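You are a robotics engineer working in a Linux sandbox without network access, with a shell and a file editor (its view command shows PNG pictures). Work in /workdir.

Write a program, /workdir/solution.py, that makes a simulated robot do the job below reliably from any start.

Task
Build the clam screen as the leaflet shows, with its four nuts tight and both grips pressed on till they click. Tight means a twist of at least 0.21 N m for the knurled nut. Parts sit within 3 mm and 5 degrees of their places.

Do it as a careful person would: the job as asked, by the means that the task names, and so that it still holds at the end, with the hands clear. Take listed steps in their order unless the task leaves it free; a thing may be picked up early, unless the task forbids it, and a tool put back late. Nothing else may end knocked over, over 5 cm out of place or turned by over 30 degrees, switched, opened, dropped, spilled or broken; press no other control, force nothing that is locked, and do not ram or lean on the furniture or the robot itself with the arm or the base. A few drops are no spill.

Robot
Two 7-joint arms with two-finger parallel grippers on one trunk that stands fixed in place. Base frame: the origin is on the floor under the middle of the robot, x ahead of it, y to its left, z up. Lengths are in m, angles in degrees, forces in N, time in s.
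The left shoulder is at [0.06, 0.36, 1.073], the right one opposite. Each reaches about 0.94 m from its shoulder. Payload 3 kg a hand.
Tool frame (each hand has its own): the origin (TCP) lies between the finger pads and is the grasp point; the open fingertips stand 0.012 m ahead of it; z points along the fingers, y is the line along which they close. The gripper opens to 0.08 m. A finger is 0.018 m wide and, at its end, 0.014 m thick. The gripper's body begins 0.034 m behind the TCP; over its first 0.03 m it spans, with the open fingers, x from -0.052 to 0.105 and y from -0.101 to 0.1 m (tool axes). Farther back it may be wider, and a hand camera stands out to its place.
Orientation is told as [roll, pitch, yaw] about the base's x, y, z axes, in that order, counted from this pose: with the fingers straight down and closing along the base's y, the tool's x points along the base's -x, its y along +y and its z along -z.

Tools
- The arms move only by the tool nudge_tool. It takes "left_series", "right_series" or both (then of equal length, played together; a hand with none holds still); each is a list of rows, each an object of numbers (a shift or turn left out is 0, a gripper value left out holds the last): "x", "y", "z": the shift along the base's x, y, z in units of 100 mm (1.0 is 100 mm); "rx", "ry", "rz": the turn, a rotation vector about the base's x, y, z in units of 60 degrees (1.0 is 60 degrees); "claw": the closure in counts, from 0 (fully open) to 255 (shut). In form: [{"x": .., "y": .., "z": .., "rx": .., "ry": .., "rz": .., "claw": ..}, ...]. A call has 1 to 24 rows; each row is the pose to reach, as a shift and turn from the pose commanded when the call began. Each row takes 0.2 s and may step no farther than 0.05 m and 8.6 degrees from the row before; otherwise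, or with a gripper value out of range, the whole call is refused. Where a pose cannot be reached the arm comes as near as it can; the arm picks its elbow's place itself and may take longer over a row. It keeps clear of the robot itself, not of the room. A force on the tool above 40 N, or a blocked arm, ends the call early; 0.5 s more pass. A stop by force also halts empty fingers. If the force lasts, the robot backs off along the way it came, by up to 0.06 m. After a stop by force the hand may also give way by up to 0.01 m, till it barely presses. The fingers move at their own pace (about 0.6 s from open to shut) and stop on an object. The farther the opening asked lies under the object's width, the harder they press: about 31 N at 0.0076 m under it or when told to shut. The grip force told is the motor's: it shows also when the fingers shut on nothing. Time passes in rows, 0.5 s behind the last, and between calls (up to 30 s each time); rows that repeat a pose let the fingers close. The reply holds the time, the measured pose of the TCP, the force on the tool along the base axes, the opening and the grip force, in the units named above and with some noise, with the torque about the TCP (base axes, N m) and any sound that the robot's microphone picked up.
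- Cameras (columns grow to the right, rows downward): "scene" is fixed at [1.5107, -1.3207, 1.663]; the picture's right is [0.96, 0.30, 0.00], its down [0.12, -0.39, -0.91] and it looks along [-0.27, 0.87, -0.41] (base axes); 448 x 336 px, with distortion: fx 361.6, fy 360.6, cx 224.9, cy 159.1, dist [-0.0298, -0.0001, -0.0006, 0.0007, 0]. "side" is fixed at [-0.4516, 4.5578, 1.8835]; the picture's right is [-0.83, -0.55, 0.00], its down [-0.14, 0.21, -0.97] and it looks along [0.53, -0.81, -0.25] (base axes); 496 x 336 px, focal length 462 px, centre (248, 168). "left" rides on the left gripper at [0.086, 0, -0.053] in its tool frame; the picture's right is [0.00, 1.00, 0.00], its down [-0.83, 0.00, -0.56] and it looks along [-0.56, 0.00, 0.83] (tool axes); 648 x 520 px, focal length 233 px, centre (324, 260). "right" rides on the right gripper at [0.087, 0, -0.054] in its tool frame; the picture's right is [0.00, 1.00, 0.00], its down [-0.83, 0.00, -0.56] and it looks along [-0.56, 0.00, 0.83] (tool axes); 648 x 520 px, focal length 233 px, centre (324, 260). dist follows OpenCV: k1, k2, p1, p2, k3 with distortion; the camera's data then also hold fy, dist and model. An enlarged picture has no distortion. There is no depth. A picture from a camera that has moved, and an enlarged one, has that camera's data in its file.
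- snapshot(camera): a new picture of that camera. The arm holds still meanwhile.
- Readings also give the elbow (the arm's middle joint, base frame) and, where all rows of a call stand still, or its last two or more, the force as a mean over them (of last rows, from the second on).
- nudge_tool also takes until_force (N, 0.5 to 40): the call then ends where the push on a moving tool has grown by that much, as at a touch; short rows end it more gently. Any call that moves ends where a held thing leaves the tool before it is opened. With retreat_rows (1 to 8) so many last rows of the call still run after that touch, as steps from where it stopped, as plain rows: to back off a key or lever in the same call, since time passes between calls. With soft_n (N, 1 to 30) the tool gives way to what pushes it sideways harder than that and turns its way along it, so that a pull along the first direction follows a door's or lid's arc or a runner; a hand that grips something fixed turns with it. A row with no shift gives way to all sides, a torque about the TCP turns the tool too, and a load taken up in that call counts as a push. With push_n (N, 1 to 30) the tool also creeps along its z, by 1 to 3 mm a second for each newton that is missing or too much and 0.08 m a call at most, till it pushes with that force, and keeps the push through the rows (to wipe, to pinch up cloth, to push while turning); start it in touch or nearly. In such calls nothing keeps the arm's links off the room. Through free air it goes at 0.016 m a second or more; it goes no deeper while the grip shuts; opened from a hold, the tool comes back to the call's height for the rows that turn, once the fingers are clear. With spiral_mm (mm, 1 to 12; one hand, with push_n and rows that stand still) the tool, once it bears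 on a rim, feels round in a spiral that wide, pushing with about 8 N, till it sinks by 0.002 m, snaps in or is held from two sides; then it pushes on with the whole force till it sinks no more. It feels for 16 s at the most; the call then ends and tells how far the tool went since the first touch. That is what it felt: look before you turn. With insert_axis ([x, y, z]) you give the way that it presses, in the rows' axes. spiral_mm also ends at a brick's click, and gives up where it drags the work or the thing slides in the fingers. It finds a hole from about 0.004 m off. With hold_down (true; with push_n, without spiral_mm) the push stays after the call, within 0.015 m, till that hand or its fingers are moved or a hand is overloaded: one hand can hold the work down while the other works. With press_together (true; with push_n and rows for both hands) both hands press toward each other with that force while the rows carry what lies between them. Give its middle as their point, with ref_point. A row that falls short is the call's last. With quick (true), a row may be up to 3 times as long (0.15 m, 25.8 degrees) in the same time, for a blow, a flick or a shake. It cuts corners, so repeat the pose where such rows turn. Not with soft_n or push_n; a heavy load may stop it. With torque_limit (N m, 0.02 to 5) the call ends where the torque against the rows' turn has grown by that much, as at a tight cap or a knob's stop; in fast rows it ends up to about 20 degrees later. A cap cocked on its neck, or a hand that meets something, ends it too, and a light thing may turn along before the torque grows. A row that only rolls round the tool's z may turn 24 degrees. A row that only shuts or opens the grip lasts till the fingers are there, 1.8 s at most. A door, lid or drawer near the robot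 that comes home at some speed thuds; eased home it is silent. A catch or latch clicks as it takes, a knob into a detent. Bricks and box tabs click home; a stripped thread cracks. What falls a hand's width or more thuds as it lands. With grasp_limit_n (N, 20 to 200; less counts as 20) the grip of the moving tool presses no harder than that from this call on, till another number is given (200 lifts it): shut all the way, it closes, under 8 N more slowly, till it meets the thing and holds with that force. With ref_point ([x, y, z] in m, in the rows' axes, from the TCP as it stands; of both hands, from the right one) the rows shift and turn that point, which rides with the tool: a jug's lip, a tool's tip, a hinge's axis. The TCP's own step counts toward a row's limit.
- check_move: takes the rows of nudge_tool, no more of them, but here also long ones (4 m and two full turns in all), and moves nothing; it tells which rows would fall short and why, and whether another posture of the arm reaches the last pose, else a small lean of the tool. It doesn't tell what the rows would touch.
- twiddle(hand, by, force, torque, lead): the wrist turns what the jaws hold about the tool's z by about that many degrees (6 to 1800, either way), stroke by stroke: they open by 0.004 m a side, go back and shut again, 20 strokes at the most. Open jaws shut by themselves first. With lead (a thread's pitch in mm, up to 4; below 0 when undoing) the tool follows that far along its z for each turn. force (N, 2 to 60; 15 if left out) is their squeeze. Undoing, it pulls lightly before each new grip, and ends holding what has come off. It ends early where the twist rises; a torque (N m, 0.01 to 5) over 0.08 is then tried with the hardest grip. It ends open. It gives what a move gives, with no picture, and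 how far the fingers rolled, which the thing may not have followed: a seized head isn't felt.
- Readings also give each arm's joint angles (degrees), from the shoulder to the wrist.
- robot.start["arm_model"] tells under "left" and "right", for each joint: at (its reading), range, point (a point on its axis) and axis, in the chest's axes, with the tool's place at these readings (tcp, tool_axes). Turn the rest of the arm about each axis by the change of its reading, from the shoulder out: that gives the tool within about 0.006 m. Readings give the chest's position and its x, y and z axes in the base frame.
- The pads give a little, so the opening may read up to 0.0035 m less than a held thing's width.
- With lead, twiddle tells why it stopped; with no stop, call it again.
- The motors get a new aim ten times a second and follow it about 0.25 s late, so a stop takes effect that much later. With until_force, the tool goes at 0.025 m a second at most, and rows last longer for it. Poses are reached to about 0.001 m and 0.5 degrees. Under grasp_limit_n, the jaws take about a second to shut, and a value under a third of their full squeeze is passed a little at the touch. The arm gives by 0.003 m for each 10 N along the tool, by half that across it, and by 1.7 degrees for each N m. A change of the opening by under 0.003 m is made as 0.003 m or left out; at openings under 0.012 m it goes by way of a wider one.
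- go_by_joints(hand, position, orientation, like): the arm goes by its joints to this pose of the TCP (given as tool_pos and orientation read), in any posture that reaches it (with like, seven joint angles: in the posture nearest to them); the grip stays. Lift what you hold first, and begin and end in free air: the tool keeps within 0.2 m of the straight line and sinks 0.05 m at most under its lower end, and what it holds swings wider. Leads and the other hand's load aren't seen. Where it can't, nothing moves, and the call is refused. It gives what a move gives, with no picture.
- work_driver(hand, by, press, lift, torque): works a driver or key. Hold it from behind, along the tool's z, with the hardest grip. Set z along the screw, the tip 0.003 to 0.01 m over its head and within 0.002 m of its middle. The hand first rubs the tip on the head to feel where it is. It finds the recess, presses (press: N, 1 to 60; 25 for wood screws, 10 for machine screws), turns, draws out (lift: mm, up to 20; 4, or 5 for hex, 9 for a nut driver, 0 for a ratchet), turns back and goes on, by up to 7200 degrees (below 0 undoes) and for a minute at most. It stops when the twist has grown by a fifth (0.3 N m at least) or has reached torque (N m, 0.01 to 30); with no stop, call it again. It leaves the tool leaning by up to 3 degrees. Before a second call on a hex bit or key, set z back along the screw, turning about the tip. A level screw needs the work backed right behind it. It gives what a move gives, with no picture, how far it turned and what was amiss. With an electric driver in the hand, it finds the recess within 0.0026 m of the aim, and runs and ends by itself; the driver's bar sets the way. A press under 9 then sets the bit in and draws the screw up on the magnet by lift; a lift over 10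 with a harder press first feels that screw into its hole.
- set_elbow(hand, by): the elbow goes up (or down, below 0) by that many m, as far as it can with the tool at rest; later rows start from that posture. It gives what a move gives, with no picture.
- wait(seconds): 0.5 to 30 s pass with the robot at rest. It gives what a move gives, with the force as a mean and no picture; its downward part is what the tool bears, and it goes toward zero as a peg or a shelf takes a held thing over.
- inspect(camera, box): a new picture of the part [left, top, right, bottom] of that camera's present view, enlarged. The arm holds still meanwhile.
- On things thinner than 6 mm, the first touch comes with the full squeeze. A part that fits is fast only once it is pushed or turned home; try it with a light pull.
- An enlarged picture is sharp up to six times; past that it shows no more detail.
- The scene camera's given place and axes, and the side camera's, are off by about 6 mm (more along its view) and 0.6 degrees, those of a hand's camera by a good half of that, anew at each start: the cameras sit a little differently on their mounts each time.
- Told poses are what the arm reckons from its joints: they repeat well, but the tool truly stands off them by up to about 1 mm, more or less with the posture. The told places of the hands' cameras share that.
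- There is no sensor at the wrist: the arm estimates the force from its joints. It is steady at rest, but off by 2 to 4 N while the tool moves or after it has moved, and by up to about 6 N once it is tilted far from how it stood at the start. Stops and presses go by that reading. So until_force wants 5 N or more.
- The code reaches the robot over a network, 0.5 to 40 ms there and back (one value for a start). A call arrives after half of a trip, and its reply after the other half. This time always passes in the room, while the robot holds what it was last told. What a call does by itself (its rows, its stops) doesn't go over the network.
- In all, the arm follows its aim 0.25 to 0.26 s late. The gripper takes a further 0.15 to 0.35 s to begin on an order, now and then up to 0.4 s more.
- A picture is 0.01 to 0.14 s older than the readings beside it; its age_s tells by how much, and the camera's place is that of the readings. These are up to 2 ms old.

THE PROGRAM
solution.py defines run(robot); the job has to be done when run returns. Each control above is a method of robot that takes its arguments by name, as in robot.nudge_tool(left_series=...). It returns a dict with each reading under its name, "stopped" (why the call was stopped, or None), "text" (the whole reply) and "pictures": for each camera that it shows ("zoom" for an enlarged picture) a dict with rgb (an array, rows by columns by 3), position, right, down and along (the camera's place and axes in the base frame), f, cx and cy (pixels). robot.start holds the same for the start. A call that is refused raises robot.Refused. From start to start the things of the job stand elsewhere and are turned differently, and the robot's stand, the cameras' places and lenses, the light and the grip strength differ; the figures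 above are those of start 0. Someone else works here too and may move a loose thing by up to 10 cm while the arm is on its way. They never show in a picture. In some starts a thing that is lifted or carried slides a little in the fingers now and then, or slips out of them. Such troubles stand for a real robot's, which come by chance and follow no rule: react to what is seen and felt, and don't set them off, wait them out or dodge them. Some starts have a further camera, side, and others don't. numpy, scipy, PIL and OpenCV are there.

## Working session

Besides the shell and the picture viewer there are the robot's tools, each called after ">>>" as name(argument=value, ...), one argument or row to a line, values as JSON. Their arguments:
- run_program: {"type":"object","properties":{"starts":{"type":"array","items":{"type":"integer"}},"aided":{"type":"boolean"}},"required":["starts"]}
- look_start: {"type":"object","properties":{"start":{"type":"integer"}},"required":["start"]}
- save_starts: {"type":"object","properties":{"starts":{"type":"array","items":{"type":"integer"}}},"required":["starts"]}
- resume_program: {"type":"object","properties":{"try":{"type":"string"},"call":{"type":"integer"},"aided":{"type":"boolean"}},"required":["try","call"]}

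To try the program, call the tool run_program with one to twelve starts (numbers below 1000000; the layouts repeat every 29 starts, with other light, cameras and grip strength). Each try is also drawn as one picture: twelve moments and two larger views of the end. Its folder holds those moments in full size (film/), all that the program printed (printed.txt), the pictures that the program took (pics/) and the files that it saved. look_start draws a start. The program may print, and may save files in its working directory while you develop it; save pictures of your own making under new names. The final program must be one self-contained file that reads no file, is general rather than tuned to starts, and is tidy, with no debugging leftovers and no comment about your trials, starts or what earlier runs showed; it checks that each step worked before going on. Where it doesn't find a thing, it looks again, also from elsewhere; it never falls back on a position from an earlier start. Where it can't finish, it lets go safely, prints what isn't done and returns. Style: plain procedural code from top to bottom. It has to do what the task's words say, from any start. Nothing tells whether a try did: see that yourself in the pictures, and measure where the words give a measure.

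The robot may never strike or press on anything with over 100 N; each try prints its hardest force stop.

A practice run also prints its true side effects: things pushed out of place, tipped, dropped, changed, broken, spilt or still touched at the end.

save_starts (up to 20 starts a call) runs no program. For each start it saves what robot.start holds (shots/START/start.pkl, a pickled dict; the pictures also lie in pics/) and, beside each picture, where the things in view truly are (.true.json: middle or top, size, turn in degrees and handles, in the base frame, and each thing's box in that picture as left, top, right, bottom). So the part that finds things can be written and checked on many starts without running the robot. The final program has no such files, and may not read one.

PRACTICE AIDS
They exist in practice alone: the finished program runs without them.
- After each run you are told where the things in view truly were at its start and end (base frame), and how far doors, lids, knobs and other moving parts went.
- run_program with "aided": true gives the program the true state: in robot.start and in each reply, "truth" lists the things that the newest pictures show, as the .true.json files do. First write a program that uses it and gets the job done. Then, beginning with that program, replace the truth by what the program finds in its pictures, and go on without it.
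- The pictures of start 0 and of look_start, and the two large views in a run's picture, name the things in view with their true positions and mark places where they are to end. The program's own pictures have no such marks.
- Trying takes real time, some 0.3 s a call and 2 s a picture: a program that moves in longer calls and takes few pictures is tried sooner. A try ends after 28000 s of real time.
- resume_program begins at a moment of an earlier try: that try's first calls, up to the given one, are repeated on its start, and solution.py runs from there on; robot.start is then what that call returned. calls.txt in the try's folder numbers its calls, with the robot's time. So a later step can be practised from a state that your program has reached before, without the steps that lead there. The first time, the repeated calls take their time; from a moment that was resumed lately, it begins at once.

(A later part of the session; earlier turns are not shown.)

```bash
cd /workdir && cat src/0*.py src/1*.py src/2*.py
```

```text
"""Builds the clam screen: notched strips, bars, clamp strips, nuts and grips, in that order."""
import math

import cv2
import numpy as np
from scipy import ndimage
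from scipy.optimize import least_squares
from scipy.spatial.distance import cdist
from scipy.spatial.transform import Rotation

SIDE = {'left': 1, 'right': -1}
UP = np.array([0., 0., 1.])
TABLE = 0.720

# Length, width and height of the parts as they lie. A part's x runs along it, a grip's towards its bore.
SIZE = {'frame': (0.300, 0.194, 0.020), 'blue': (0.296, 0.022, 0.016), 'red': (0.296, 0.022, 0.009),
        'bar': (0.192, 0.012, 0.012), 'nut': (0.028, 0.028, 0.018), 'grip': (0.060, 0.025, 0.025)}
MATERIAL = {'frame': 'steel', 'blue': 'blue', 'red': 'red', 'bar': 'steel', 'nut': 'brass', 'grip': 'dark'}
NAME = {'blue': 'notched strip', 'bar': 'bar', 'red': 'clamp strip', 'nut': 'nut', 'grip': 'grip'}
NEEDED = {'blue': 2, 'bar': 7, 'red': 2, 'nut': 4, 'grip': 2}

# Posts of the frame, from its middle: place, radius and height of the tip.
STUDS = [(u, v, 0.003, 0.049) for v in (-0.085, 0.085) for u in (0.135, -0.135)]
PEGS = [(u, 0., 0.004, 0.032) for u in (0.138, -0.138)]

S = {}


class Trouble(Exception):
    """A step did not go as planned."""


# ---------------------------------------------------------------- geometry

def turn(vector):
    return Rotation.from_rotvec(vector).as_matrix()


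def spin(yaw):
    return turn(UP * math.radians(yaw))


def heading(vector):
    return math.degrees(math.atan2(vector[1], vector[0]))


def towards(yaw):
    return spin(yaw)[:, 0]


def wrap(angle, period=360):
    return (angle + period / 2) % period - period / 2


def unit(vector):
    return vector / np.linalg.norm(vector, axis=-1, keepdims=True)


def at_height(point, z):
    return np.array([point[0], point[1], z])


def tool(side, pitch=0., roll=0.):
    """Tool axes with the camera towards the heading `side`; pitch lifts the camera, roll leans sideways."""
    return (spin(side) @ turn([math.radians(roll), 0, 0]) @ turn([0, -math.radians(pitch), 0])
            @ np.diag([1., -1., -1.]))


def bearing(hand, point):
    return heading([point[0] - 0.06, point[1] - 0.36 * SIDE[hand]])


def split(hand, point, axes):
    """Lean vector and camera heading of a pose, the heading unwrapped within the wrist's range."""
    normal = np.cross(-UP, axes[:, 2])
    size = np.linalg.norm(normal)
    lean = normal / max(size, 1e-9) * math.atan2(size, -axes[2, 2])
    middle = bearing(hand, point) + 135 * SIDE[hand]
    return lean, middle + wrap(heading((turn(-lean) @ axes)[:, 0]) - middle)


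# ---------------------------------------------------------------- arm model

def forward(hand, joints):
    start = S['robot'].start
    model = start['arm_model'][hand]
    axes = np.tile(np.eye(3), (len(joints), 1, 1))
    shift = np.tile(start['chest position'], (len(joints), 1))
    lines, points = [], []
    for j in range(7):
        line, point = unit(np.array(model['axis'][j])), np.array(model['point'][j])
        lines.append(axes @ line)
        points.append(axes @ point + shift)
        axes = axes @ turn(np.radians(joints[:, j] - model['at'][j])[:, None] * line)
        shift = points[-1] - axes @ point
    tcp = axes @ np.array(model['tcp']) + shift
    lines, points = np.stack(lines, 2), np.stack(points, 2)
    jacobian = np.concatenate([np.cross(lines, tcp[:, :, None] - points, axis=1), 0.2 * lines], 1)
    return tcp, axes @ np.array(model['tool_axes']).T, jacobian


def postures(hand, poses):
    """Joint angles for each pose, and the degrees left to the nearest limit (negative: out of reach)."""
    goal, goal_axes = np.array([p for p, _ in poses]), np.array([r for _, r in poses])
    low, high = np.array(S['robot'].start['arm_model'][hand]['range'], float).T
    low[3] = 30
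    rest = np.array([[-bearing(hand, p) * SIDE[hand], 25, 0, 105, 0, 45,
                      (split(hand, p, r)[1] - bearing(hand, p)) * SIDE[hand] - 180] for p, r in poses])
    joints = rest.copy()
    for i in range(60):
        tcp, axes, jacobian = forward(hand, joints)
        twist = Rotation.from_matrix(goal_axes @ axes.transpose(0, 2, 1)).as_rotvec()
        error = np.concatenate([goal - tcp, 0.2 * twist], 1)
        back = jacobian.transpose(0, 2, 1)
        inverse = back @ np.linalg.inv(jacobian @ back + 4e-4 * np.eye(6))
        inward = np.clip(low + 25 - joints, 0, None) - np.clip(joints - high + 25, 0, None)
        pull = np.radians((rest - joints) * [0, 0, 0.1, 0, 0.03, 0, 0] + 0.3 * inward)[:, :, None] * (i < 45)
        step = np.degrees(inverse @ (error[:, :, None] - jacobian @ pull) + pull)[:, :, 0]
        joints = np.clip(joints + step / np.maximum(1, np.abs(step).max(1, keepdims=True) / 12), low, high)
    miss = np.linalg.norm(error, axis=1)
    return joints, np.where(miss < 0.001, np.minimum(joints - low, high - joints).min(1), -1000 * miss)


# ---------------------------------------------------------------- motion

def act(name, **arguments):
    reply = getattr(S['robot'], name)(**arguments)
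    if 'left_tool_pos' in reply:
        S['reading'] = reply
        S['sounds'] += ' '.join(line for line in reply['text'].splitlines() if line.startswith('heard'))
    watch(name, reply)  #D
    return reply


def reading(hand, name):
    return np.array(S['reading'][hand + '_' + name])


def pose(hand):
    axes = Rotation.from_euler('xyz', reading(hand, 'orientation'), degrees=True).as_matrix() @ tool(180)
    return reading(hand, 'tool_pos') - UP * S['sag'][hand], axes


def claw_for(width):
    return float(np.clip(255 * (1 - width / 0.08), 0, 255))


def play(series, width=None, **options):
    """Runs each hand through its poses, one a row; returns the reply of the last call."""
    for first in range(0, max(map(len, series.values())), 20):
        rows = {}
        for hand, poses in series.items():
            origin, start = S['aim'][hand]
            steps = [[*(point - origin) * 10, *Rotation.from_matrix(axes @ start.T).as_rotvec(degrees=True) / 60]
                     + ([] if width is None else [claw_for(width)]) for point, axes in poses[first:first + 20]]
            rows[hand + '_series'] = [dict(zip(('x', 'y', 'z', 'rx', 'ry', 'rz', 'claw'), map(float, s))) for s in steps]
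        reply = act('nudge_tool', **rows, **options)
        short = 'out of reach' in reply['text']
        yielded = reply['stopped'] or short or 'push_n' in options or 'soft_n' in options
        for hand, poses in series.items():
            S['aim'][hand] = pose(hand) if yielded else poses[first:first + 20][-1]
        if short:
            raise Trouble('an arm fell short')
        if reply['stopped']:
            break
    return reply


def path(hand, start, goal, step):
    (origin, origin_axes), (point, axes) = start, goal
    lean0, side0 = split(hand, origin, origin_axes)
    lean1, side1 = split(hand, point, axes)
    angle = abs(side1 - side0) + np.degrees(np.linalg.norm(lean1 - lean0))
    count = max(1, math.ceil(max(np.linalg.norm(point - origin) / step, angle / 8.4)))
    return [(origin + (point - origin) * t, turn(lean0 + (lean1 - lean0) * t) @ tool(side0 + (side1 - side0) * t))
            for t in np.arange(1, count + 1) / count]


def advance(hand, point=None, axes=None, width=None, step=0.04, **options):
    """Straight move; returns why it stopped early, or None."""
    point = S['aim'][hand][0] if point is None else np.array(point, float)
    poses = path(hand, S['aim'][hand], (point, S['aim'][hand][1] if axes is None else axes), step)
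    return play({hand: poses + poses[-1:]}, width, **options)['stopped']


def move(hand, *goal, **options):
    stopped = advance(hand, *goal, **options)
    if stopped:
        raise Trouble(stopped)


def set_jaws(hand, width):
    """Opens or shuts the fingers; returns the opening reached."""
    play({hand: [S['aim'][hand]] * 4}, width)
    return float(reading(hand, 'gripper_width'))


def repose(hand, point, axes):
    """Goes to a pose in free air by the joints, into the model's own posture."""
    joints = postures(hand, [(point, axes)])[0][0]
    angles = Rotation.from_matrix(axes @ tool(180).T).as_euler('xyz', degrees=True)
    try:
        act('go_by_joints', hand=hand, position=(point + UP * S['sag'][hand]).tolist(), orientation=angles.tolist(),
            like=joints.tolist())
    except S['robot'].Refused:
        return False
    S['aim'][hand] = pose(hand)
    return True


# ---------------------------------------------------------------- cameras

EYE = np.array([0.0865, 0, -0.0535])
CAMERA = np.array([[0, -0.8267, -0.5627], [1, 0, 0], [0, -0.5627, 0.8267]])


def mounted(view, error=None):
    """The view with its camera's pose: that of the tool, put right by the mount's shift and turn and by the arm's sag."""
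    error = np.r_[S['mount'][view['hand']], S['sag'][view['hand']]] if error is None else error
    point, axes = view['told'][0] - UP * error[6], view['told'][1]
    return dict(view, tool=(point, axes), eye=point + axes @ (EYE + error[:3]), axes=axes @ CAMERA @ turn(error[3:6]), layers={})


def project(view, points):
    local = (points - view['eye']) @ view['axes']
    return local[..., :2] / np.maximum(local[..., 2:], 1e-3) * view['f'] + [view['cx'], view['cy']]


def on_plane(view, pixels, z):
    flat = (np.asarray(pixels, float) - [view['cx'], view['cy']]) / view['f']
    ray = np.concatenate([flat, np.ones_like(flat[..., :1])], -1) @ view['axes'].T
    return view['eye'] + ray * (z - view['eye'][2]) / np.minimum(ray[..., 2:], -1e-6)


def sample(view, image, points):
    pixels = (project(view, points) - 0.5).astype(np.float32)
    return cv2.remap(image, pixels[..., 0], pixels[..., 1], cv2.INTER_LINEAR, borderMode=cv2.BORDER_REPLICATE)


def look(hand):
    picture = act('snapshot', camera=hand)['pictures'][hand]
    view = mounted(dict(picture, hand=hand, told=(reading(hand, 'tool_pos'), pose(hand)[1]), width=float(reading(hand, 'gripper_width'))))
    keep(view)  #D
    return view


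def eye_pose(point, axes, distance, pixel=(324, 260)):
    """TCP pose that shows a point at the given pixel and distance."""
    ray = CAMERA @ unit(np.array([pixel[0] - 324, pixel[1] - 260, 233.]))
    return point - axes @ (EYE + ray * distance), axes


def hole_at(view, guess, span, radius=0.0037):
    """Middle of the dark hole within `span` of the guess, on the guess's level, or None."""
    ticks = np.arange(-span - 0.008, span + 0.0081, 0.00025)
    grid = guess + np.stack(np.broadcast_arrays(ticks[:, None], ticks[None], 0.), -1)
    image = view['rgb'].max(2).astype(np.float32)
    patch = sample(view, image, grid)
    reach = np.hypot(*np.mgrid[-28:29, -28:29]) * 0.00025
    core, rim = (cv2.filter2D(patch, -1, k / k.sum()) for k in
                 (reach < radius - 0.0003, (reach > radius + 0.0007) & (reach < 0.007)))
    depth = (1 - core / np.maximum(rim, 1))[32:-32, 32:-32]
    if depth.max() < 0.3:
        return None
    middle = grid[32:-32, 32:-32].reshape(-1, 3)[depth.argmax()]
    spokes = np.array([towards(a) for a in np.arange(32) * 11.25])
    radii, each = np.arange(0.001, 0.0071, 0.0001), np.arange(32)
    terms = np.c_[spokes[:, :2], np.ones(32)]
    for _ in range(3):
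        profile = sample(view, image, middle + spokes[:, None] * radii[:, None])
        level = (np.median(profile[:, -12:], axis=1) + np.percentile(profile[:, :15], 30)) / 2
        dark = profile < level[:, None]
        good = dark.any(1) & ~dark[:, -1]
        if good.sum() < 20:
            return None
        last = np.minimum(len(radii) - 1 - dark[:, ::-1].argmax(1), len(radii) - 2)
        rise = np.maximum(profile[each, last + 1] - profile[each, last], 1e-3)
        edge, weight = radii[last] + 0.0001 * (level - profile[each, last]) / rise, good * 1.
        for _ in range(4):
            circle = np.linalg.lstsq(terms * weight[:, None], edge * weight, rcond=None)[0]
            miss = edge - terms @ circle
            weight = good / np.sqrt(1 + (miss / 0.0002) ** 4)
        middle = middle + [circle[0], circle[1], 0]
    return middle if abs(circle[2] - radius + 0.0002) < 0.0009 and np.median(np.abs(miss)) < 0.0003 else None
```

```bash
cd /workdir && cat src/3*.py src/4*.py src/5*.py
```

```text
# ---------------------------------------------------------------- colours and the chart of the table

CELL = 0.002
GRID = np.stack(np.meshgrid(np.arange(0.44, 1.06, CELL), np.arange(-0.66, 0.66, CELL), [0.], indexing='ij'), -1)[:, :, 0]


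def cell_of(points):
    index = np.rint((np.asarray(points)[..., :2] - GRID[0, 0, :2]) / CELL).astype(int)
    return np.clip(index[..., 0], 0, GRID.shape[0] - 1), np.clip(index[..., 1], 0, GRID.shape[1] - 1)


def raw_tones(rgb):
    red, green, blue = np.log(rgb.astype(np.float32) + 4).transpose(2, 0, 1)
    return np.stack([red - green, blue - (red + green) / 2, (red + green + blue) / 3], -1)


def learn_table(view):
    """Notes the table's own colour as this camera shows it."""
    tones = sample(view, raw_tones(view['rgb']), GRID[80:250:2, 80:-80:2] + UP * TABLE).reshape(-1, 3)
    usual = np.median(tones, 0)
    for _ in range(3):
        usual = np.median(tones[np.abs(tones - usual)[:, :2].max(1) < 0.06], 0)
    S['usual'][view['hand']] = usual


def in_sight(view, points):
    """Which points lie in the picture and aren't hidden by the hand or by the view's `hidden` shapes."""
    origin, axes = view['tool']
    free = np.zeros(view['rgb'].shape[:2], np.uint8)
    free[2:-2, 2:-2] = 1
    half = view['width'] / 2
    shapes = [[(x, sign * (half + y), z) for x in (-0.013, 0.013) for y, z in
               ((-0.004, 0.017), (0.017, 0.017), (-0.004, -0.02), (0.034, -0.036), (0.004, -0.036))] for sign in (1, -1)]
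    shapes.append([(x, y, z) for x in (-0.06, 0.033) for y in (-0.11, 0.11) for z in (-0.029, -0.05)])
    for shape in [origin + np.array(shape) @ axes.T for shape in shapes] + view.get('hidden', []):
        outline = project(view, shape)
        cv2.fillConvexPoly(free, cv2.convexHull(np.clip(outline, -2e4, 2e4).astype(np.int32)), 0)
    return (sample(view, free, points) > 0) & ((points - view['eye']) @ view['axes'][:, 2] > 0.01)


def ramp(value, low, high):
    return np.clip((value - low) / (high - low), 0, 1)


def paint(tone, name):
    """How much the tones look like a material, from 0 to 1."""
    red, cool, light = tone[..., 0], tone[..., 1], tone[..., 2]
    if name == 'red':
        return ramp(red, 0.45, 0.8)
    if name == 'blue':
        return ramp(cool, 0.6, 0.9) * ramp(-red, 0.25, 0.45)
    if name == 'brass':
        return ramp(-cool - 0.8 * np.maximum(red - 0.15, 0), 0.15, 0.4)
    plain = ramp(np.abs(red), 0.35, 0.2)
    if name == 'black':
        return ramp(-light, 0.6, 0.9) * plain * ramp(cool, -0.1, 0.0)
    if name == 'dark':
        return plain * (ramp(-light, 0.2, 1.4) + ramp(cool, -0.02, 0.25) * ramp(-light, 0.3, 0.6)) * 0.6
    if name == 'steel':
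        return ramp(cool, 0.02, 0.1) * ramp(cool, 0.6, 0.45) * plain * ramp(light, -1.0, -0.65)
    return ramp(np.hypot(red, cool), 0.09, 0.05) * ramp(light, -1.0, -0.7)


def chart(views, z, *materials):
    """Where the materials show on the level z, each cell taken mostly from the steepest view."""
    points = GRID + UP * z
    total, weights = 0, 1e-9
    for view in views:
        weight = in_sight(view, points) * unit(view['eye'] - points)[..., 2] ** 20
        total = total + sample(view, layer(view, materials), points) * weight
        weights = weights + weight
    return (total / weights).astype(np.float32)


def layer(view, materials):
    if materials not in view['layers']:
        tone = raw_tones(view['rgb']) - S['usual'][view['hand']]
        view['layers'][materials] = np.max([paint(tone, name) for name in materials], 0)
    return view['layers'][materials]


def table_top(views):
    """Distance of each cell from the table's rim, zero off the table."""
    labels, count = ndimage.label(ndimage.binary_opening(chart(views, TABLE, 'table') > 0.5, iterations=3))
    large = np.isin(labels, 1 + np.flatnonzero(np.bincount(labels.ravel())[1:] > 3000))
    hull = cv2.convexHull(cv2.findNonZero(large.astype(np.uint8)))
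    return ndimage.distance_transform_edt(cv2.fillConvexPoly(np.zeros(large.shape, np.uint8), hull, 1)) * CELL


def matches(image, around, shape, radius, count, least, allowed):
    """Places (x, y, yaw, score) where `image` fills a shape and `around` leaves the zones round it empty.

    shape(along, across) gives the zones, the filled one first, from the distances to its middle.
    """
    size = int(radius / CELL) + 1
    x, y = np.mgrid[-size:size + 1, -size:size + 1] * CELL
    rows, columns = np.nonzero(image > 0.5)
    found = []
    if not len(rows):
        return found
    window = np.s_[max(0, rows.min() - size):rows.max() + size, max(0, columns.min() - size):columns.max() + size]
    best, angles = np.full(image[window].shape, -1.), np.zeros(image[window].shape)
    for yaw in np.arange(0, 180, 180 / size):
        cos, sin, _ = towards(yaw)
        zones = shape(np.abs(x * cos + y * sin), np.abs(y * cos - x * sin))
        means = [cv2.filter2D(source[window], -1, zone / zone.sum(), borderType=cv2.BORDER_CONSTANT)
                 for source, zone in zip((image, around, around), zones)]
        score = means[0] - np.max(means[1:], 0)
        angles[score > best] = yaw
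        best = np.maximum(best, score)
    best[~allowed[window]] = -1
    while len(found) < count and best.max() > least:
        cell = np.unravel_index(best.argmax(), best.shape)
        found.append((*GRID[window][cell][:2], angles[cell], best[cell]))
        along, across, _ = np.abs((GRID[window] - GRID[window][cell]) @ spin(angles[cell])).transpose(2, 0, 1)
        same_way = np.abs(wrap(angles - angles[cell], 180)) < 20
        best[shape(along / 1.6, across / 1.6)[0] & same_way | shape(along * 1.5, across)[0]] = -1
    return found


def oblong(length, width, gap, ends=False):
    def zones(along, across):
        along, across = along - length / 2, across - width / 2
        core, beyond = (along < 0) & (across < 0), np.maximum(along, across) < gap
        if ends:
            return core, beyond & (across > 0.002) & (along < 0), beyond & (along > 0.003) & (across < 0)
        return core, beyond & ~core
    return zones


def ring(along, across):
    off = np.abs(np.maximum(along - 0.138, across - 0.085))
    return off < 0.01, (off > 0.013) & (off < 0.025)


def disc(radius):
    size = int(radius / CELL)
    return (np.hypot(*np.mgrid[-size:size + 1, -size:size + 1]) * CELL <= radius).astype(np.uint8)


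# ---------------------------------------------------------------- fitting outlines

def make_part(kind, x, y, z, yaw):
    return dict(kind=kind, at=np.array([x, y, z]), axes=spin(yaw))


def make_frame(place, rise=0.):
    return make_part('frame', *place[:2], TABLE + 0.01 + rise, place[2])


def place_of(part):
    return np.r_[part['at'][:2], heading(part['axes'][:, 0])]


def placed(part, points):
    return part['at'] + np.asarray(points) @ part['axes'].T


def corners(part):
    return placed(part, (np.indices((2, 2, 2)).reshape(3, -1).T - 0.5) * SIZE[part['kind']])


def apart(one, other):
    """How far two places of a part differ, at its ends."""
    ends = np.array([[1, 0, 0], [-1, 0, 0]]) * SIZE[one['kind']][0] / 2 * (one['kind'] != 'nut')
    return np.linalg.norm(placed(one, ends) - placed(other, ends), axis=1).max()


def rim_of(kind):
    """Points on a part's outline: x, y, the outward direction, and the outline's lowest and highest z."""
    length, width, height = SIZE[kind]
    if kind == 'grip':
        return None
    if kind == 'nut':
        return np.array([[*towards(a)[:2] * 0.0135, *towards(a)[:2], -0.009, 0.009] for a in range(0, 360, 15)])
    if kind == 'frame':
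        rows = [(u, 0.085 + s * 0.0115, 0, s) for u in np.arange(0.008, 0.121, 0.016) for s in (1, -1)]
        rows += [(0.138 + s * 0.0115, v, s, 0) for v in np.arange(0.012, 0.065, 0.01) for s in (1, -1)]
        levels = 0.009, 0.009
    elif kind == 'bar':
        rows = [(u, 0.005, 0, 1) for u in np.arange(0.004, 0.07, 0.008)] + [(0.0955, 0.0007, 1, 0)]
        levels = 0.0024, 0.0024
    else:
        along = [0.0165 + 0.033 * i + d for i in range(3) for d in (-0.005, 0.005)] + [0.112, 0.122, 0.132, 0.142]
        rows = [(u, width / 2, 0, 1) for u in along] + [(length / 2, v, 1, 0) for v in (0.002, 0.007)]
        levels = -height / 2 + 0.002 * (kind == 'red'), height / 2
    return np.array([(a * x, b * y, a * nx, b * ny, *levels) for x, y, nx, ny in rows for a in (1, -1) for b in (1, -1)])


def flat_outline(rim, eye):
    """Points of a rim as they bound the part from the eye, with the outline's direction and the outward one."""
    facing = ((eye[:2] - rim[:, :2]) * rim[:, 2:4]).sum(1) > 0
    outward = rim[:, 2:5] * [1, 1, 0]
    return np.c_[rim[:, :2], np.where(facing, rim[:, 4], rim[:, 5])], np.cross(UP, outward), outward


def grip_outline(eye):
    """The same for a grip, which is round."""
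    axis, near = np.array([1., 0, 0]), unit(eye * [0, 1, 1])
    side = np.cross(axis, near)
    rows = []
    for u in np.arange(-0.024, 0.028, 0.004):
        radius = np.interp(u, (-0.026, -0.015, 0.003), (0.0125, 0.0125, 0.011))
        cos = min(radius / (eye @ near), 1)
        for outward in (near * cos + sign * side * math.sqrt(1 - cos ** 2) for sign in (1, -1)):
            rows.append((axis * u + outward * radius, axis, outward))
    for sign, circles in ((1, [(0.03, 0.011)]), (-1, [(-0.03, 0.0085), (-0.026, 0.0125)])):
        for offset in np.linspace(-0.006, 0.006, 5):
            points = [axis * u + side * offset + near * half * math.sqrt(radius ** 2 - offset ** 2)
                      for u, radius in circles for half in (1, -1)]
            point = max(points, key=lambda p: sign * unit(p - eye)[0])
            rows.append((point, unit(np.cross(axis, point)), axis * sign))
    return np.array(rows).transpose(1, 0, 2)


def edge_marks(view, image, part, rim, span):
    """The picture's edges near the outline: outline points, edge points, normals of their sight planes, grain."""
    eye = (view['eye'] - part['at']) @ part['axes']
    local, tangent, outward = grip_outline(eye) if rim is None else flat_outline(rim, eye)
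    points, tangent, outward = placed(part, local), tangent @ part['axes'].T, outward @ part['axes'].T
    normal = unit(np.cross(tangent, points - view['eye']))
    normal *= np.sign((normal * outward).sum(1))[:, None]
    grain = np.abs((points - view['eye']) @ view['axes'][:, 2]) / view['f']
    offsets = np.linspace(-1, 1, 61) * (span + 4 * grain[:, None])
    probes = points[:, None] + normal[:, None] * offsets[..., None]
    profile = np.mean([sample(view, image, probes + tangent[:, None] * d) for d in np.linspace(-0.002, 0.002, 5)], 0)
    drop = ndimage.gaussian_filter1d(-np.gradient(profile, axis=1), 2, axis=1)
    best = (drop * (1 - 0.3 * np.linspace(-1, 1, 61) ** 2))[:, 5:-5].argmax(1) + 5
    near = np.abs(offsets - np.take_along_axis(offsets, best[:, None], 1)) < np.maximum(2.5 * grain, span / 5)[:, None]
    mass = np.maximum(drop, 0) * near
    edge = (mass * offsets).sum(1) / (mass.sum(1) + 1e-6)
    visible = in_sight(view, probes[:, ::10]).all(1)
    return local[visible], (points + normal * edge[:, None])[visible], normal[visible], grain[visible], mass.sum(1)[visible]


def fit(views, part, span, loose=(0.0005, 0.2), rims=None):
    """The part moved onto its outline in the views, with the share of the outline that was seen.

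    `loose` tells how far its height (m) and its tilt (degrees) may be off.
    """
    rims = rims or [(rim_of(part['kind']), (MATERIAL[part['kind']],))]
    layers = [(view, layer(view, materials), rim) for view in views for rim, materials in rims]
    doubt = np.array([0.02, 0.02, loose[0], 1e-4, math.radians(loose[1]), 1e-4 if part['kind'] == 'nut' else 0.2, 2e-4])
    total = np.zeros(7)
    for reach in (span, span, span / 2, 0.0015, 0.0015):
        marks = [edge_marks(view, image, part, rim, reach) for view, image, rim in layers]
        local, edge, normal, grain, mass = (np.concatenate(column) for column in zip(*marks))
        if len(local) < 6:
            return dict(part, seen=0., miss=1., doubt=doubt)
        gap = ((edge - placed(part, local)) * normal).sum(1)
        normal = normal @ part['axes']
        terms = np.c_[normal, np.cross(local, normal), grain / 0.001]
        noise = 0.00015 + 0.4 * grain + 0.0003 * np.abs(normal[:, 2])
        trust = ramp(mass, 0.2, 0.5) / noise ** 2
        step = np.zeros(7)
        for scale in np.geomspace(reach + 0.001, 0.0003, 8):
            weight = trust / (1 + ((gap - terms @ step) / (scale + noise)) ** 2) ** 2
            matrix = terms.T @ (terms * weight[:, None]) + np.diag(doubt ** -2)
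            step = np.linalg.solve(matrix, terms.T @ (gap * weight) - np.r_[total[:6], 0] / doubt ** 2)
        total += step
        part = dict(part, at=placed(part, step[:3]), axes=part['axes'] @ turn(step[3:6]))
    miss = np.abs(gap - terms @ step) / noise
    return dict(part, seen=float(np.mean((miss < 2) & (mass > 0.3))), miss=float(np.mean(np.minimum(miss, 2) ** 2)),
                doubt=np.sqrt(np.diag(np.linalg.inv(matrix))))


# ---------------------------------------------------------------- finding the parts

def find_nuts(views, on_table):
    brass = chart(views, 0.731, 'brass')
    spots = matches(brass, brass, lambda a, b: (np.hypot(a, b) < 0.012, np.abs(np.hypot(a, b) - 0.021) < 0.003),
                    0.025, 8, 0.4, on_table)
    return [fit(views, make_part('nut', x, y, 0.729, 0), 0.006, (0.003, 0.1)) for x, y, _, _ in spots]


def fit_grip(views, grip, span):
    """Fits a grip both ways round and keeps the better one."""
    both = [fit(views, dict(grip, axes=grip['axes'] @ spin(yaw)), span, (0.0005, 0.5)) for yaw in (0, 180)]
    both[0]['other'], both[1]['other'] = both[1]['miss'], both[0]['miss']  #D
    return min(both, key=lambda part: part['miss'])


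def find_grips(views, on_table):
    black = chart(views, 0.732, 'black') * np.where(on_table, 1, 0.5).astype(np.float32)
    solid = np.maximum(black, chart(views, 0.74, 'red', 'blue') * on_table)
    spots = matches(black, solid, oblong(0.058, 0.02, 0.012, True), 0.048, 4, 0.45, on_table)
    return [dict(fit_grip(views, make_part('grip', x, y, 0.732, yaw), 0.005), score=score) for x, y, yaw, score in spots]


def find_strips(views, on_table, kind):
    image = chart(views, 0.738, kind) * on_table
    spots = matches(image, image, oblong(0.296, 0.018, 0.012), 0.162, 2, 0.4, on_table)
    return [fit(views, make_part(kind, x, y, 0.736, yaw), 0.012, (0.02, 5)) for x, y, yaw, _ in spots]


def find_bars(views, on_table):
    steel = chart(views, 0.738, 'steel')
    thin = steel - cv2.morphologyEx(steel, cv2.MORPH_OPEN, disc(0.009))
    spots = matches(thin, thin, oblong(0.19, 0.008, 0.008), 0.105, 9, 0.42, on_table)
    return [fit(views, make_part('bar', x, y, 0.738, yaw), 0.008, (0.02, 5)) for x, y, yaw, _ in spots]


def built(*kinds):
    """The seats that hold their part."""
    return [seat for seat in S['seats'] if seat['filled'] and seat['kind'] in (kinds or NEEDED)]


def loose(*kinds):
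    return [part for part in S['loose'] if part['kind'] in kinds]


def frame_rims():
    """Outline of the frame with what has been built on it."""
    rim = rim_of('frame')
    rims = []
    for v in (-0.085, 0.085):
        layers = [seat for seat in built('blue', 'red') if seat['at'][1] * v > 0]
        if layers:
            strip = rim_of('blue') + [0, v, 0, 0, 0.018, 0.018 + 0.009 * (len(layers) - 1)]
            rims.append((strip, ('blue', 'red')))
            rim = rim[(rim[:, 3] == 0) | (rim[:, 1] * v < 0)]
    return rims + [(rim, ('steel',))]


def find_frame(views):
    image = chart(views, 0.74, 'steel', 'blue', 'red')
    for x, y, yaw, _ in matches(image, image, ring, 0.2, 1, 0.3, S['top'] > 0.03):
        before = heading(S['frame']['axes'][:, 0]) if 'frame' in S else 90
        frame = fit(views, make_frame((x, y, before + wrap(yaw - before, 180))), 0.008, rims=frame_rims())
        if frame['seen'] > 0.4:
            return frame
    raise Trouble('the frame is not in sight')


def on_frame(seat, frame=None):
    frame = frame or S['frame']
    return dict(seat, at=placed(frame, seat['at']), axes=frame['axes'] @ seat['axes'])


def footprint(part, margin):
    local = np.abs((GRID - at_height(part['at'], 0)) @ spin(heading(part['axes'][:, 0])))
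    return (local[..., 0] < SIZE[part['kind']][0] / 2 + margin) & (local[..., 1] < SIZE[part['kind']][1] / 2 + margin)


def is_seated(views, seat):
    """Whether the views show a strip or bar in its seat."""
    found = fit(views, on_frame(seat), 0.005, (0.005, 2))
    note('seated', brief(found), '%.1f' % (apart(found, on_frame(seat)) * 1000), (found['doubt'] * 1000).round(1))  #D
    return found['seen'] > 0.3 and apart(found, on_frame(seat)) < 0.003


def take_stock(views):
    """Finds the frame, checks its top layer, and finds the loose parts and what else stands on the table."""
    S['frame'] = find_frame(views)
    if built() and not built('nut'):
        for seat in built(built()[-1]['kind']):
            seat['filled'] = is_seated(views, seat)
    views = [dict(view, hidden=[corners(on_frame(seat)) for seat in built()]) for view in views]
    on_table = S['top'] > 0
    finders = {'blue': lambda: find_strips(views, on_table, 'blue'), 'red': lambda: find_strips(views, on_table, 'red'),
               'bar': lambda: find_bars(views, S['top'] > 0.025), 'nut': lambda: find_nuts(views, on_table),
               'grip': lambda: find_grips(views, on_table)}
    S['loose'] = []
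    for kind, finder in finders.items():
        missing = NEEDED[kind] - len(built(kind))
        kept = []
        for part in sorted(finder() if missing else [], key=lambda part: -part['seen'] - part.get('score', 0)):
            if part['seen'] > 0.35 and all(np.linalg.norm(part['at'] - other['at']) > 0.01 for other in kept):
                kept.append(part)
        S['loose'] += kept[:missing]
    racks = chart(views, 0.73, 'black') * (S['top'] > 0.006) > 0.5
    for part in [S['frame']] + loose('grip'):
        racks &= ~footprint(part, 0.006)
    bare = chart(views, TABLE, 'table', 'red', 'blue', 'black')
    tall = cv2.morphologyEx(((bare < 0.5) & (GRID[..., 0] > 0.85)).astype(np.uint8), cv2.MORPH_OPEN, disc(0.025)) > 0
    S['ground'] = np.where(tall & ~footprint(S['frame'], 0.01), 0.95, np.where(ndimage.binary_opening(racks), 0.732, TABLE))
    note('stock', brief(S['frame']), ''.join(part['kind'][:2] + ' ' for part in S['loose']), [errors(part) for part in S['loose']])  #D
```

```bash
cd /workdir && cat src/6*.py
```

```text
# ---------------------------------------------------------------- room for the hands

def lattice(*spans, step):
    return np.stack(np.meshgrid(*[np.linspace(a, b, 1 + math.ceil((b - a) / step)) for a, b in spans]), -1).reshape(-1, 3)


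def stamp(top, points):
    np.maximum.at(top, cell_of(points), points[:, 2])


def solid(part):
    points = lattice(*[(-size / 2, size / 2) for size in SIZE[part['kind']]], step=0.0016)
    if part['kind'] == 'nut':
        points = points[np.hypot(points[:, 0], points[:, 1]) < 0.0141]
    if part['kind'] == 'frame':
        points = points[(np.abs(points[:, 0]) > 0.126) | (np.abs(points[:, 1]) > 0.073)]
        points = np.concatenate([points] + [lattice((u - r, u + r), (v - r, v + r), (z, z), step=0.0016)
                                            for u, v, r, z in STUDS + PEGS])
    return placed(part, points)


def heights(parts):
    top = S['ground'].copy()
    for part in parts:
        stamp(top, solid(part))
    return top


def things(but=None):
    return [part for part in S['loose'] if part is not but] + [S['frame']] + [on_frame(seat) for seat in built()]


def finger_points(width):
    return np.array([(x, sign * (width / 2 + t * thickness), z) for x in (-0.009, -0.003, 0.003, 0.009) for sign in (1, -1)
                     for z, thickness in ((0.012, 0.014), (0.002, 0.015), (-0.008, 0.018), (-0.02, 0.024), (-0.03, 0.028))
                     for t in (0, 0.25, 0.5, 0.75, 1)])


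BODY = np.concatenate([
    lattice((-0.021, 0.021), (-0.101, 0.101), (-0.034, -0.034), step=0.008),
    lattice((-0.032, 0.032), (-0.103, 0.103), (-0.055, -0.055), step=0.008),
    lattice((0.08, 0.095), (-0.017, 0.017), (-0.048, -0.048), step=0.008),
    lattice((0.035, 0.105), (-0.017, 0.017), (-0.062, -0.062), step=0.008),
    lattice((0.113, 0.113), (-0.017, 0.017), (-0.09, -0.076), step=0.008),
    lattice((-0.052, -0.03), (-0.03, 0.03), (-0.09, -0.043), step=0.008),
    [(*towards(a)[:2] * radius, z) for a in range(0, 360, 10) for radius, z in ((0.048, -0.11), (0.06, -0.15), (0.09, -0.2), (0.08, -0.25))]])


def room(top, poses, width):
    """Height by which the hand clears everything in each pose, less the margins wanted."""
    points, axes = np.array([p for p, _ in poses]), np.array([r for _, r in poses])
    least = []
    for shape, spread, margin in ((finger_points(width), 3, 0.0012), (BODY, 7, 0.005)):
        hand = points[:, None] + shape @ axes.transpose(0, 2, 1)
        least.append((hand[..., 2] - ndimage.maximum_filter(top, spread)[cell_of(hand)]).min(1) - margin)
    return np.minimum(*least)


def strain(hand, poses, top, width):
    """Cost of each pose: infinite where the hand doesn't fit or reach, small where it does with ease."""
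    cost = np.full(len(poses), np.inf)
    free = np.flatnonzero(room(top, poses, width) > 0)
    if len(free):
        slack = postures(hand, [poses[i] for i in free])[1]
        cost[free] = np.where(slack > 1, (np.maximum(25 - slack, 0) / 12) ** 2, np.inf)
    return cost


def reach_from(hand, points):
    return np.hypot(points[..., 0] - 0.06, points[..., 1] - 0.36 * SIDE[hand])


# ---------------------------------------------------------------- where the frame goes

def frame_points(places, local):
    """World points of the frame's local points, for each place (x, y, yaw)."""
    cos, sin = np.cos(np.radians(places[..., 2:])), np.sin(np.radians(places[..., 2:]))
    u, v = np.asarray(local).T[:2]
    return np.stack([places[..., :1] + cos * u - sin * v, places[..., 1:2] + sin * u + cos * v], -1)


def stretch(places):
    """The longest reach that building on the frame asks of an arm there."""
    studs = frame_points(places, STUDS)
    strips = reach_from('left', frame_points(places, [(u, v) for v in (-0.085, 0.085) for u in (-0.06, 0.06)]))
    bars = reach_from('right', frame_points(places, [(-0.099, 0), (0.099, 0)])) - 0.03
    return np.max([np.minimum(reach_from('left', studs), reach_from('right', studs)).max(-1),
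                   strips.reshape(-1, 2, 2).min(-1).max(-1), bars.max(-1)], 0)


def plan_slide():
    """The best straight slide of the frame: its places along the way, or None if none helps."""
    start = place_of(S['frame'])
    fixed = heights(loose('blue', 'red', 'bar')) > TABLE + 0.001
    gap = ndimage.distance_transform_edt(~fixed) * CELL
    outline = lattice((-0.15, 0.15), (-0.097, 0.097), (0, 0), step=0.008)
    outline = outline[(np.abs(outline[:, 0]) > 0.149) | (np.abs(outline[:, 1]) > 0.096)]
    places = np.stack(np.meshgrid(np.arange(0.58, 0.9, 0.005), np.arange(-0.25, 0.2, 0.01), start[2] + np.arange(-100, 101, 2.5)),
                      -1).reshape(-1, 3)
    places = places[stretch(places) < min(stretch(start[None])[0] - 0.005, 0.83)]
    cells = cell_of(frame_points(places, outline))
    clear, inland = gap[cells].min(1), S['top'][cells].min(1)
    cost = (np.maximum(stretch(places), 0.745) + 0.02 * np.hypot(*(places - start)[:, :2].T)
            + 0.00005 * np.abs(places[:, 2] - start[2]) + 0.3 * np.maximum(0.025 - clear, 0) + 0.3 * np.maximum(0.012 - inland, 0))
    for part in loose('nut', 'grip'):
        cost += 0.002 * (np.linalg.norm(frame_points(places, outline[::3]) - part['at'][:2], axis=-1).min(1) < 0.04)
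    cost[(clear < 0.008) | (inland <= 0)] = np.inf
    tight = min(gap[cell_of(frame_points(start, outline))].min() - 0.002, 0.008)
    for i in np.argsort(cost)[:np.isfinite(cost).sum()]:
        way = np.linspace(start, places[i], 25)
        if gap[cell_of(frame_points(way, outline))].min() >= tight:
            return way
    return None


def hand_cloud(point, axes):
    arm = [(0, 0, -z) for z in (0.2, 0.25, 0.3)]
    return point + np.concatenate([BODY[::5], arm]) @ axes.T


def plan_drag(first, last):
    """Poses at which the two hands take a post each, and hold it at the end, to slide the frame between two places."""
    frames = [make_frame(place) for place in (first, last)]
    tops = [heights(S['loose'] + [frame] + [on_frame(seat, frame) for seat in built()]) for frame in frames]
    options = {}
    for hand in SIDE:
        options[hand] = []
        for u, v, _, tip in STUDS + PEGS:
            ends = [placed(frame, (u, v, tip - (0.008 if built() or not v else 0.018))) for frame in frames]
            ahead = bearing(hand, ends[0])
            grips = [(tool(ahead + side * SIDE[hand], pitch), abs(pitch) / 100)
                     for side in range(0, 241, 30) for pitch in (-20, 0, 15, 30, 42)]
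            cost = np.array([extra for _, extra in grips])
            for end, top in zip(ends, tops):
                near = np.linalg.norm(GRID[..., :2] - end[:2], axis=-1) < 0.009
                cost += strain(hand, [(end, axes) for axes, _ in grips], np.where(near, TABLE, top), 0.024)
            options[hand] += [(cost[i], ends, grips[i][0]) for i in np.argsort(cost)[:8] if np.isfinite(cost[i])]
    best = None
    for left in options['left']:
        for right in options['right']:
            span = np.linalg.norm(left[1][0] - right[1][0])
            cost = left[0] + right[0] + 10 * max(0.27 - span, 0)
            if span > 0.15 and (best is None or cost < best[0]) and all(
                    left[1][i][1] > right[1][i][1] + 0.1 and
                    cdist(hand_cloud(left[1][i], left[2]), hand_cloud(right[1][i], right[2])).min() > 0.07 for i in (0, 1)):
                best = cost, dict(left=left[1:], right=right[1:])


# ---------------------------------------------------------------- how to hold a part

def make_hold(kind, along, side, pitch, roll, tip, opening, cost):
    """A way to hold a part: its place in the tool's frame, with the fingertips `tip` above its middle.

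    A round part may be taken with the hand rolled about it; `level` gives its axes with that roll taken out.
    """
    axes = tool(side, pitch, roll)
    rise = tip + 0.012 * math.cos(math.radians(pitch)) + 0.009 * abs(math.sin(math.radians(pitch)))
    tcp = np.array([along, 0, 0]) - rise * tool(side, 0, roll)[:, 2]
    width = SIZE[kind][0] if kind == 'grip' and side % 180 == 90 else SIZE[kind][1]
    return dict(kind=kind, at=-axes.T @ tcp, axes=axes.T, level=tool(side, pitch).T, width=width, opening=width + opening,
                cost=cost + (0.014 - opening) * 100)


def levelled(hold):
    return dict(hold, axes=hold['level'])


def holds_for(kind, building):
    """The ways to hold a part for building it in, or for only moving it."""
    if kind == 'nut':
        rows = [(0, side, pitch, 0, -0.0065, abs(pitch) / 60) for side in range(0, 360, 15)
                for pitch in ((0,) if building else (-15, 0, 20, 35, 45))]
    elif kind == 'grip' and building:
        rows = [(-0.011, 180, pitch, roll, -0.009, abs(pitch + 25) / 10 + abs(roll) / 10)
                for pitch in (-30, -25, -18) for roll in (-12, 0, 12)]
    elif kind == 'grip':
        rows = [(0, side, pitch, roll, -0.008, abs(pitch) / 60 + abs(roll) / 20 + (side % 180 > 0))
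                for side in (0, 90, 180, 270) for pitch in (-20, 0, 20, 35, 45) for roll in ((0,) if side % 180 else (-18, 0, 18))]
    elif kind == 'bar':
        rows = [(along * (1 - side / 90), side, pitch, roll, tip,
                 abs(pitch) / 20 + abs(roll) / 15 + abs(along - 0.008) * 40 + (tip + 0.006) * 200)
                for along in (-0.015, 0, 0.008, 0.02) for side in (0, 180) for pitch in (-12, 0, 15)
                for roll in (-23, -18, -10, 0, 10, 18, 23) for tip in (-0.006, -0.004)]
    else:
        tip = -0.006 if kind == 'blue' else -0.003
        rows = [(along * (1 - side / 90), side, pitch, 0, tip, abs(pitch) / 25 + cost) for side in (0, 180)
                for along, cost in ((0.0825, 0.8), (0.066, 0.3), (0.05, 0), (0.0165, 2), (-0.0165, 3), (-0.05, 4))
                for pitch in (-22, -15, -8, 0, 10, 20, 30, 40)]
    return [make_hold(kind, *row[:5], opening, row[5]) for row in rows for opening in (0.014, 0.007)]


def tool_pose(part, hold):
    axes = part['axes'] @ hold['axes'].T
    return part['at'] - axes @ hold['at'], axes


def carried(hand):
    point, axes = pose(hand)
    return dict(S['hold'][hand], at=point + axes @ S['hold'][hand]['at'], axes=axes @ S['hold'][hand]['axes'])


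def ways_to_take(hand, part, building):
    """The holds with which the hand gets at the part where it lies, each with its whole cost, best first."""
    top = heights(things(but=part))
    holds = holds_for(part['kind'], building)
    ways = []
    for opening in set(hold['opening'] for hold in holds):
        some = [hold for hold in holds if hold['opening'] == opening]
        poses = [tool_pose(part, hold) for hold in some]
        cost = strain(hand, poses, top, opening) + 3 * reach_from(hand, part['at'])
        for point, axes in S['failed']:
            cost += [2 * (np.linalg.norm(p - point) < 0.008 and np.allclose(r, axes, atol=0.15)) for p, r in poses]
        ways += [dict(hold, cost=hold['cost'] + c) for hold, c in zip(some, cost) if np.isfinite(c)]
    return sorted(ways, key=lambda hold: hold['cost'])


def best_way(hand, holds, goals, top):
    """The cheapest (cost, hold, goal) that sets a part down at one of the goals."""
    pairs = [(hold, goal) for hold in holds for goal in goals]
    if not pairs:
        return np.inf, None, None
    poses = [tool_pose(dict(goal, at=goal['at'] + UP * 0.003), levelled(hold)) for hold, goal in pairs]
    cost = strain(hand, poses, top, holds[0]['width'] + 0.006) + [hold['cost'] + goal.get('cost', 0) for hold, goal in pairs]
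    return cost.min(), *pairs[cost.argmin()]


def free_spots(part, user, keep_out):
    """Places on the table for a small part, handy for the arm that will build it in, best first."""
    taken = (heights(things(but=part)) > TABLE + 0.001) | keep_out
    gap = ndimage.distance_transform_edt(~taken) * CELL - SIZE[part['kind']][0] / 2
    inland = S['top'] - SIZE[part['kind']][0] / 2
    reach = reach_from(user, GRID)
    cost = (100 * np.maximum(0.035 - gap, 0) + 50 * np.maximum(0.03 - inland, 0) + 30 * np.maximum(reach - 0.72, 0)
            + 10 * np.maximum(0.56 - reach, 0) + 2 * np.linalg.norm(GRID[..., :2] - part['at'][:2], axis=-1))
    cost[(gap < 0.008) | (inland < 0.008) | (reach > 0.78)] = np.inf
    spots = []
    while len(spots) < 14 and np.isfinite(cost.min()):
        cell = np.unravel_index(cost.argmin(), cost.shape)
        spots.append((GRID[cell], cost[cell]))
        cost[np.linalg.norm(GRID - GRID[cell], axis=-1) < 0.05] = np.inf
    turns = [(yaw, 0) for yaw in range(0, 360, 45)] if part['kind'] == 'nut' else [
        (yaw, min(abs(yaw), 100) / 50) for yaw in (0, 30, -30, 60, -60, 90, -90, 135, -135, 180)]
    return [dict(make_part(part['kind'], *spot[:2], TABLE + SIZE[part['kind']][2] / 2, bearing(user, spot) + yaw), cost=c + extra)
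            for spot, c in spots for yaw, extra in turns]
```

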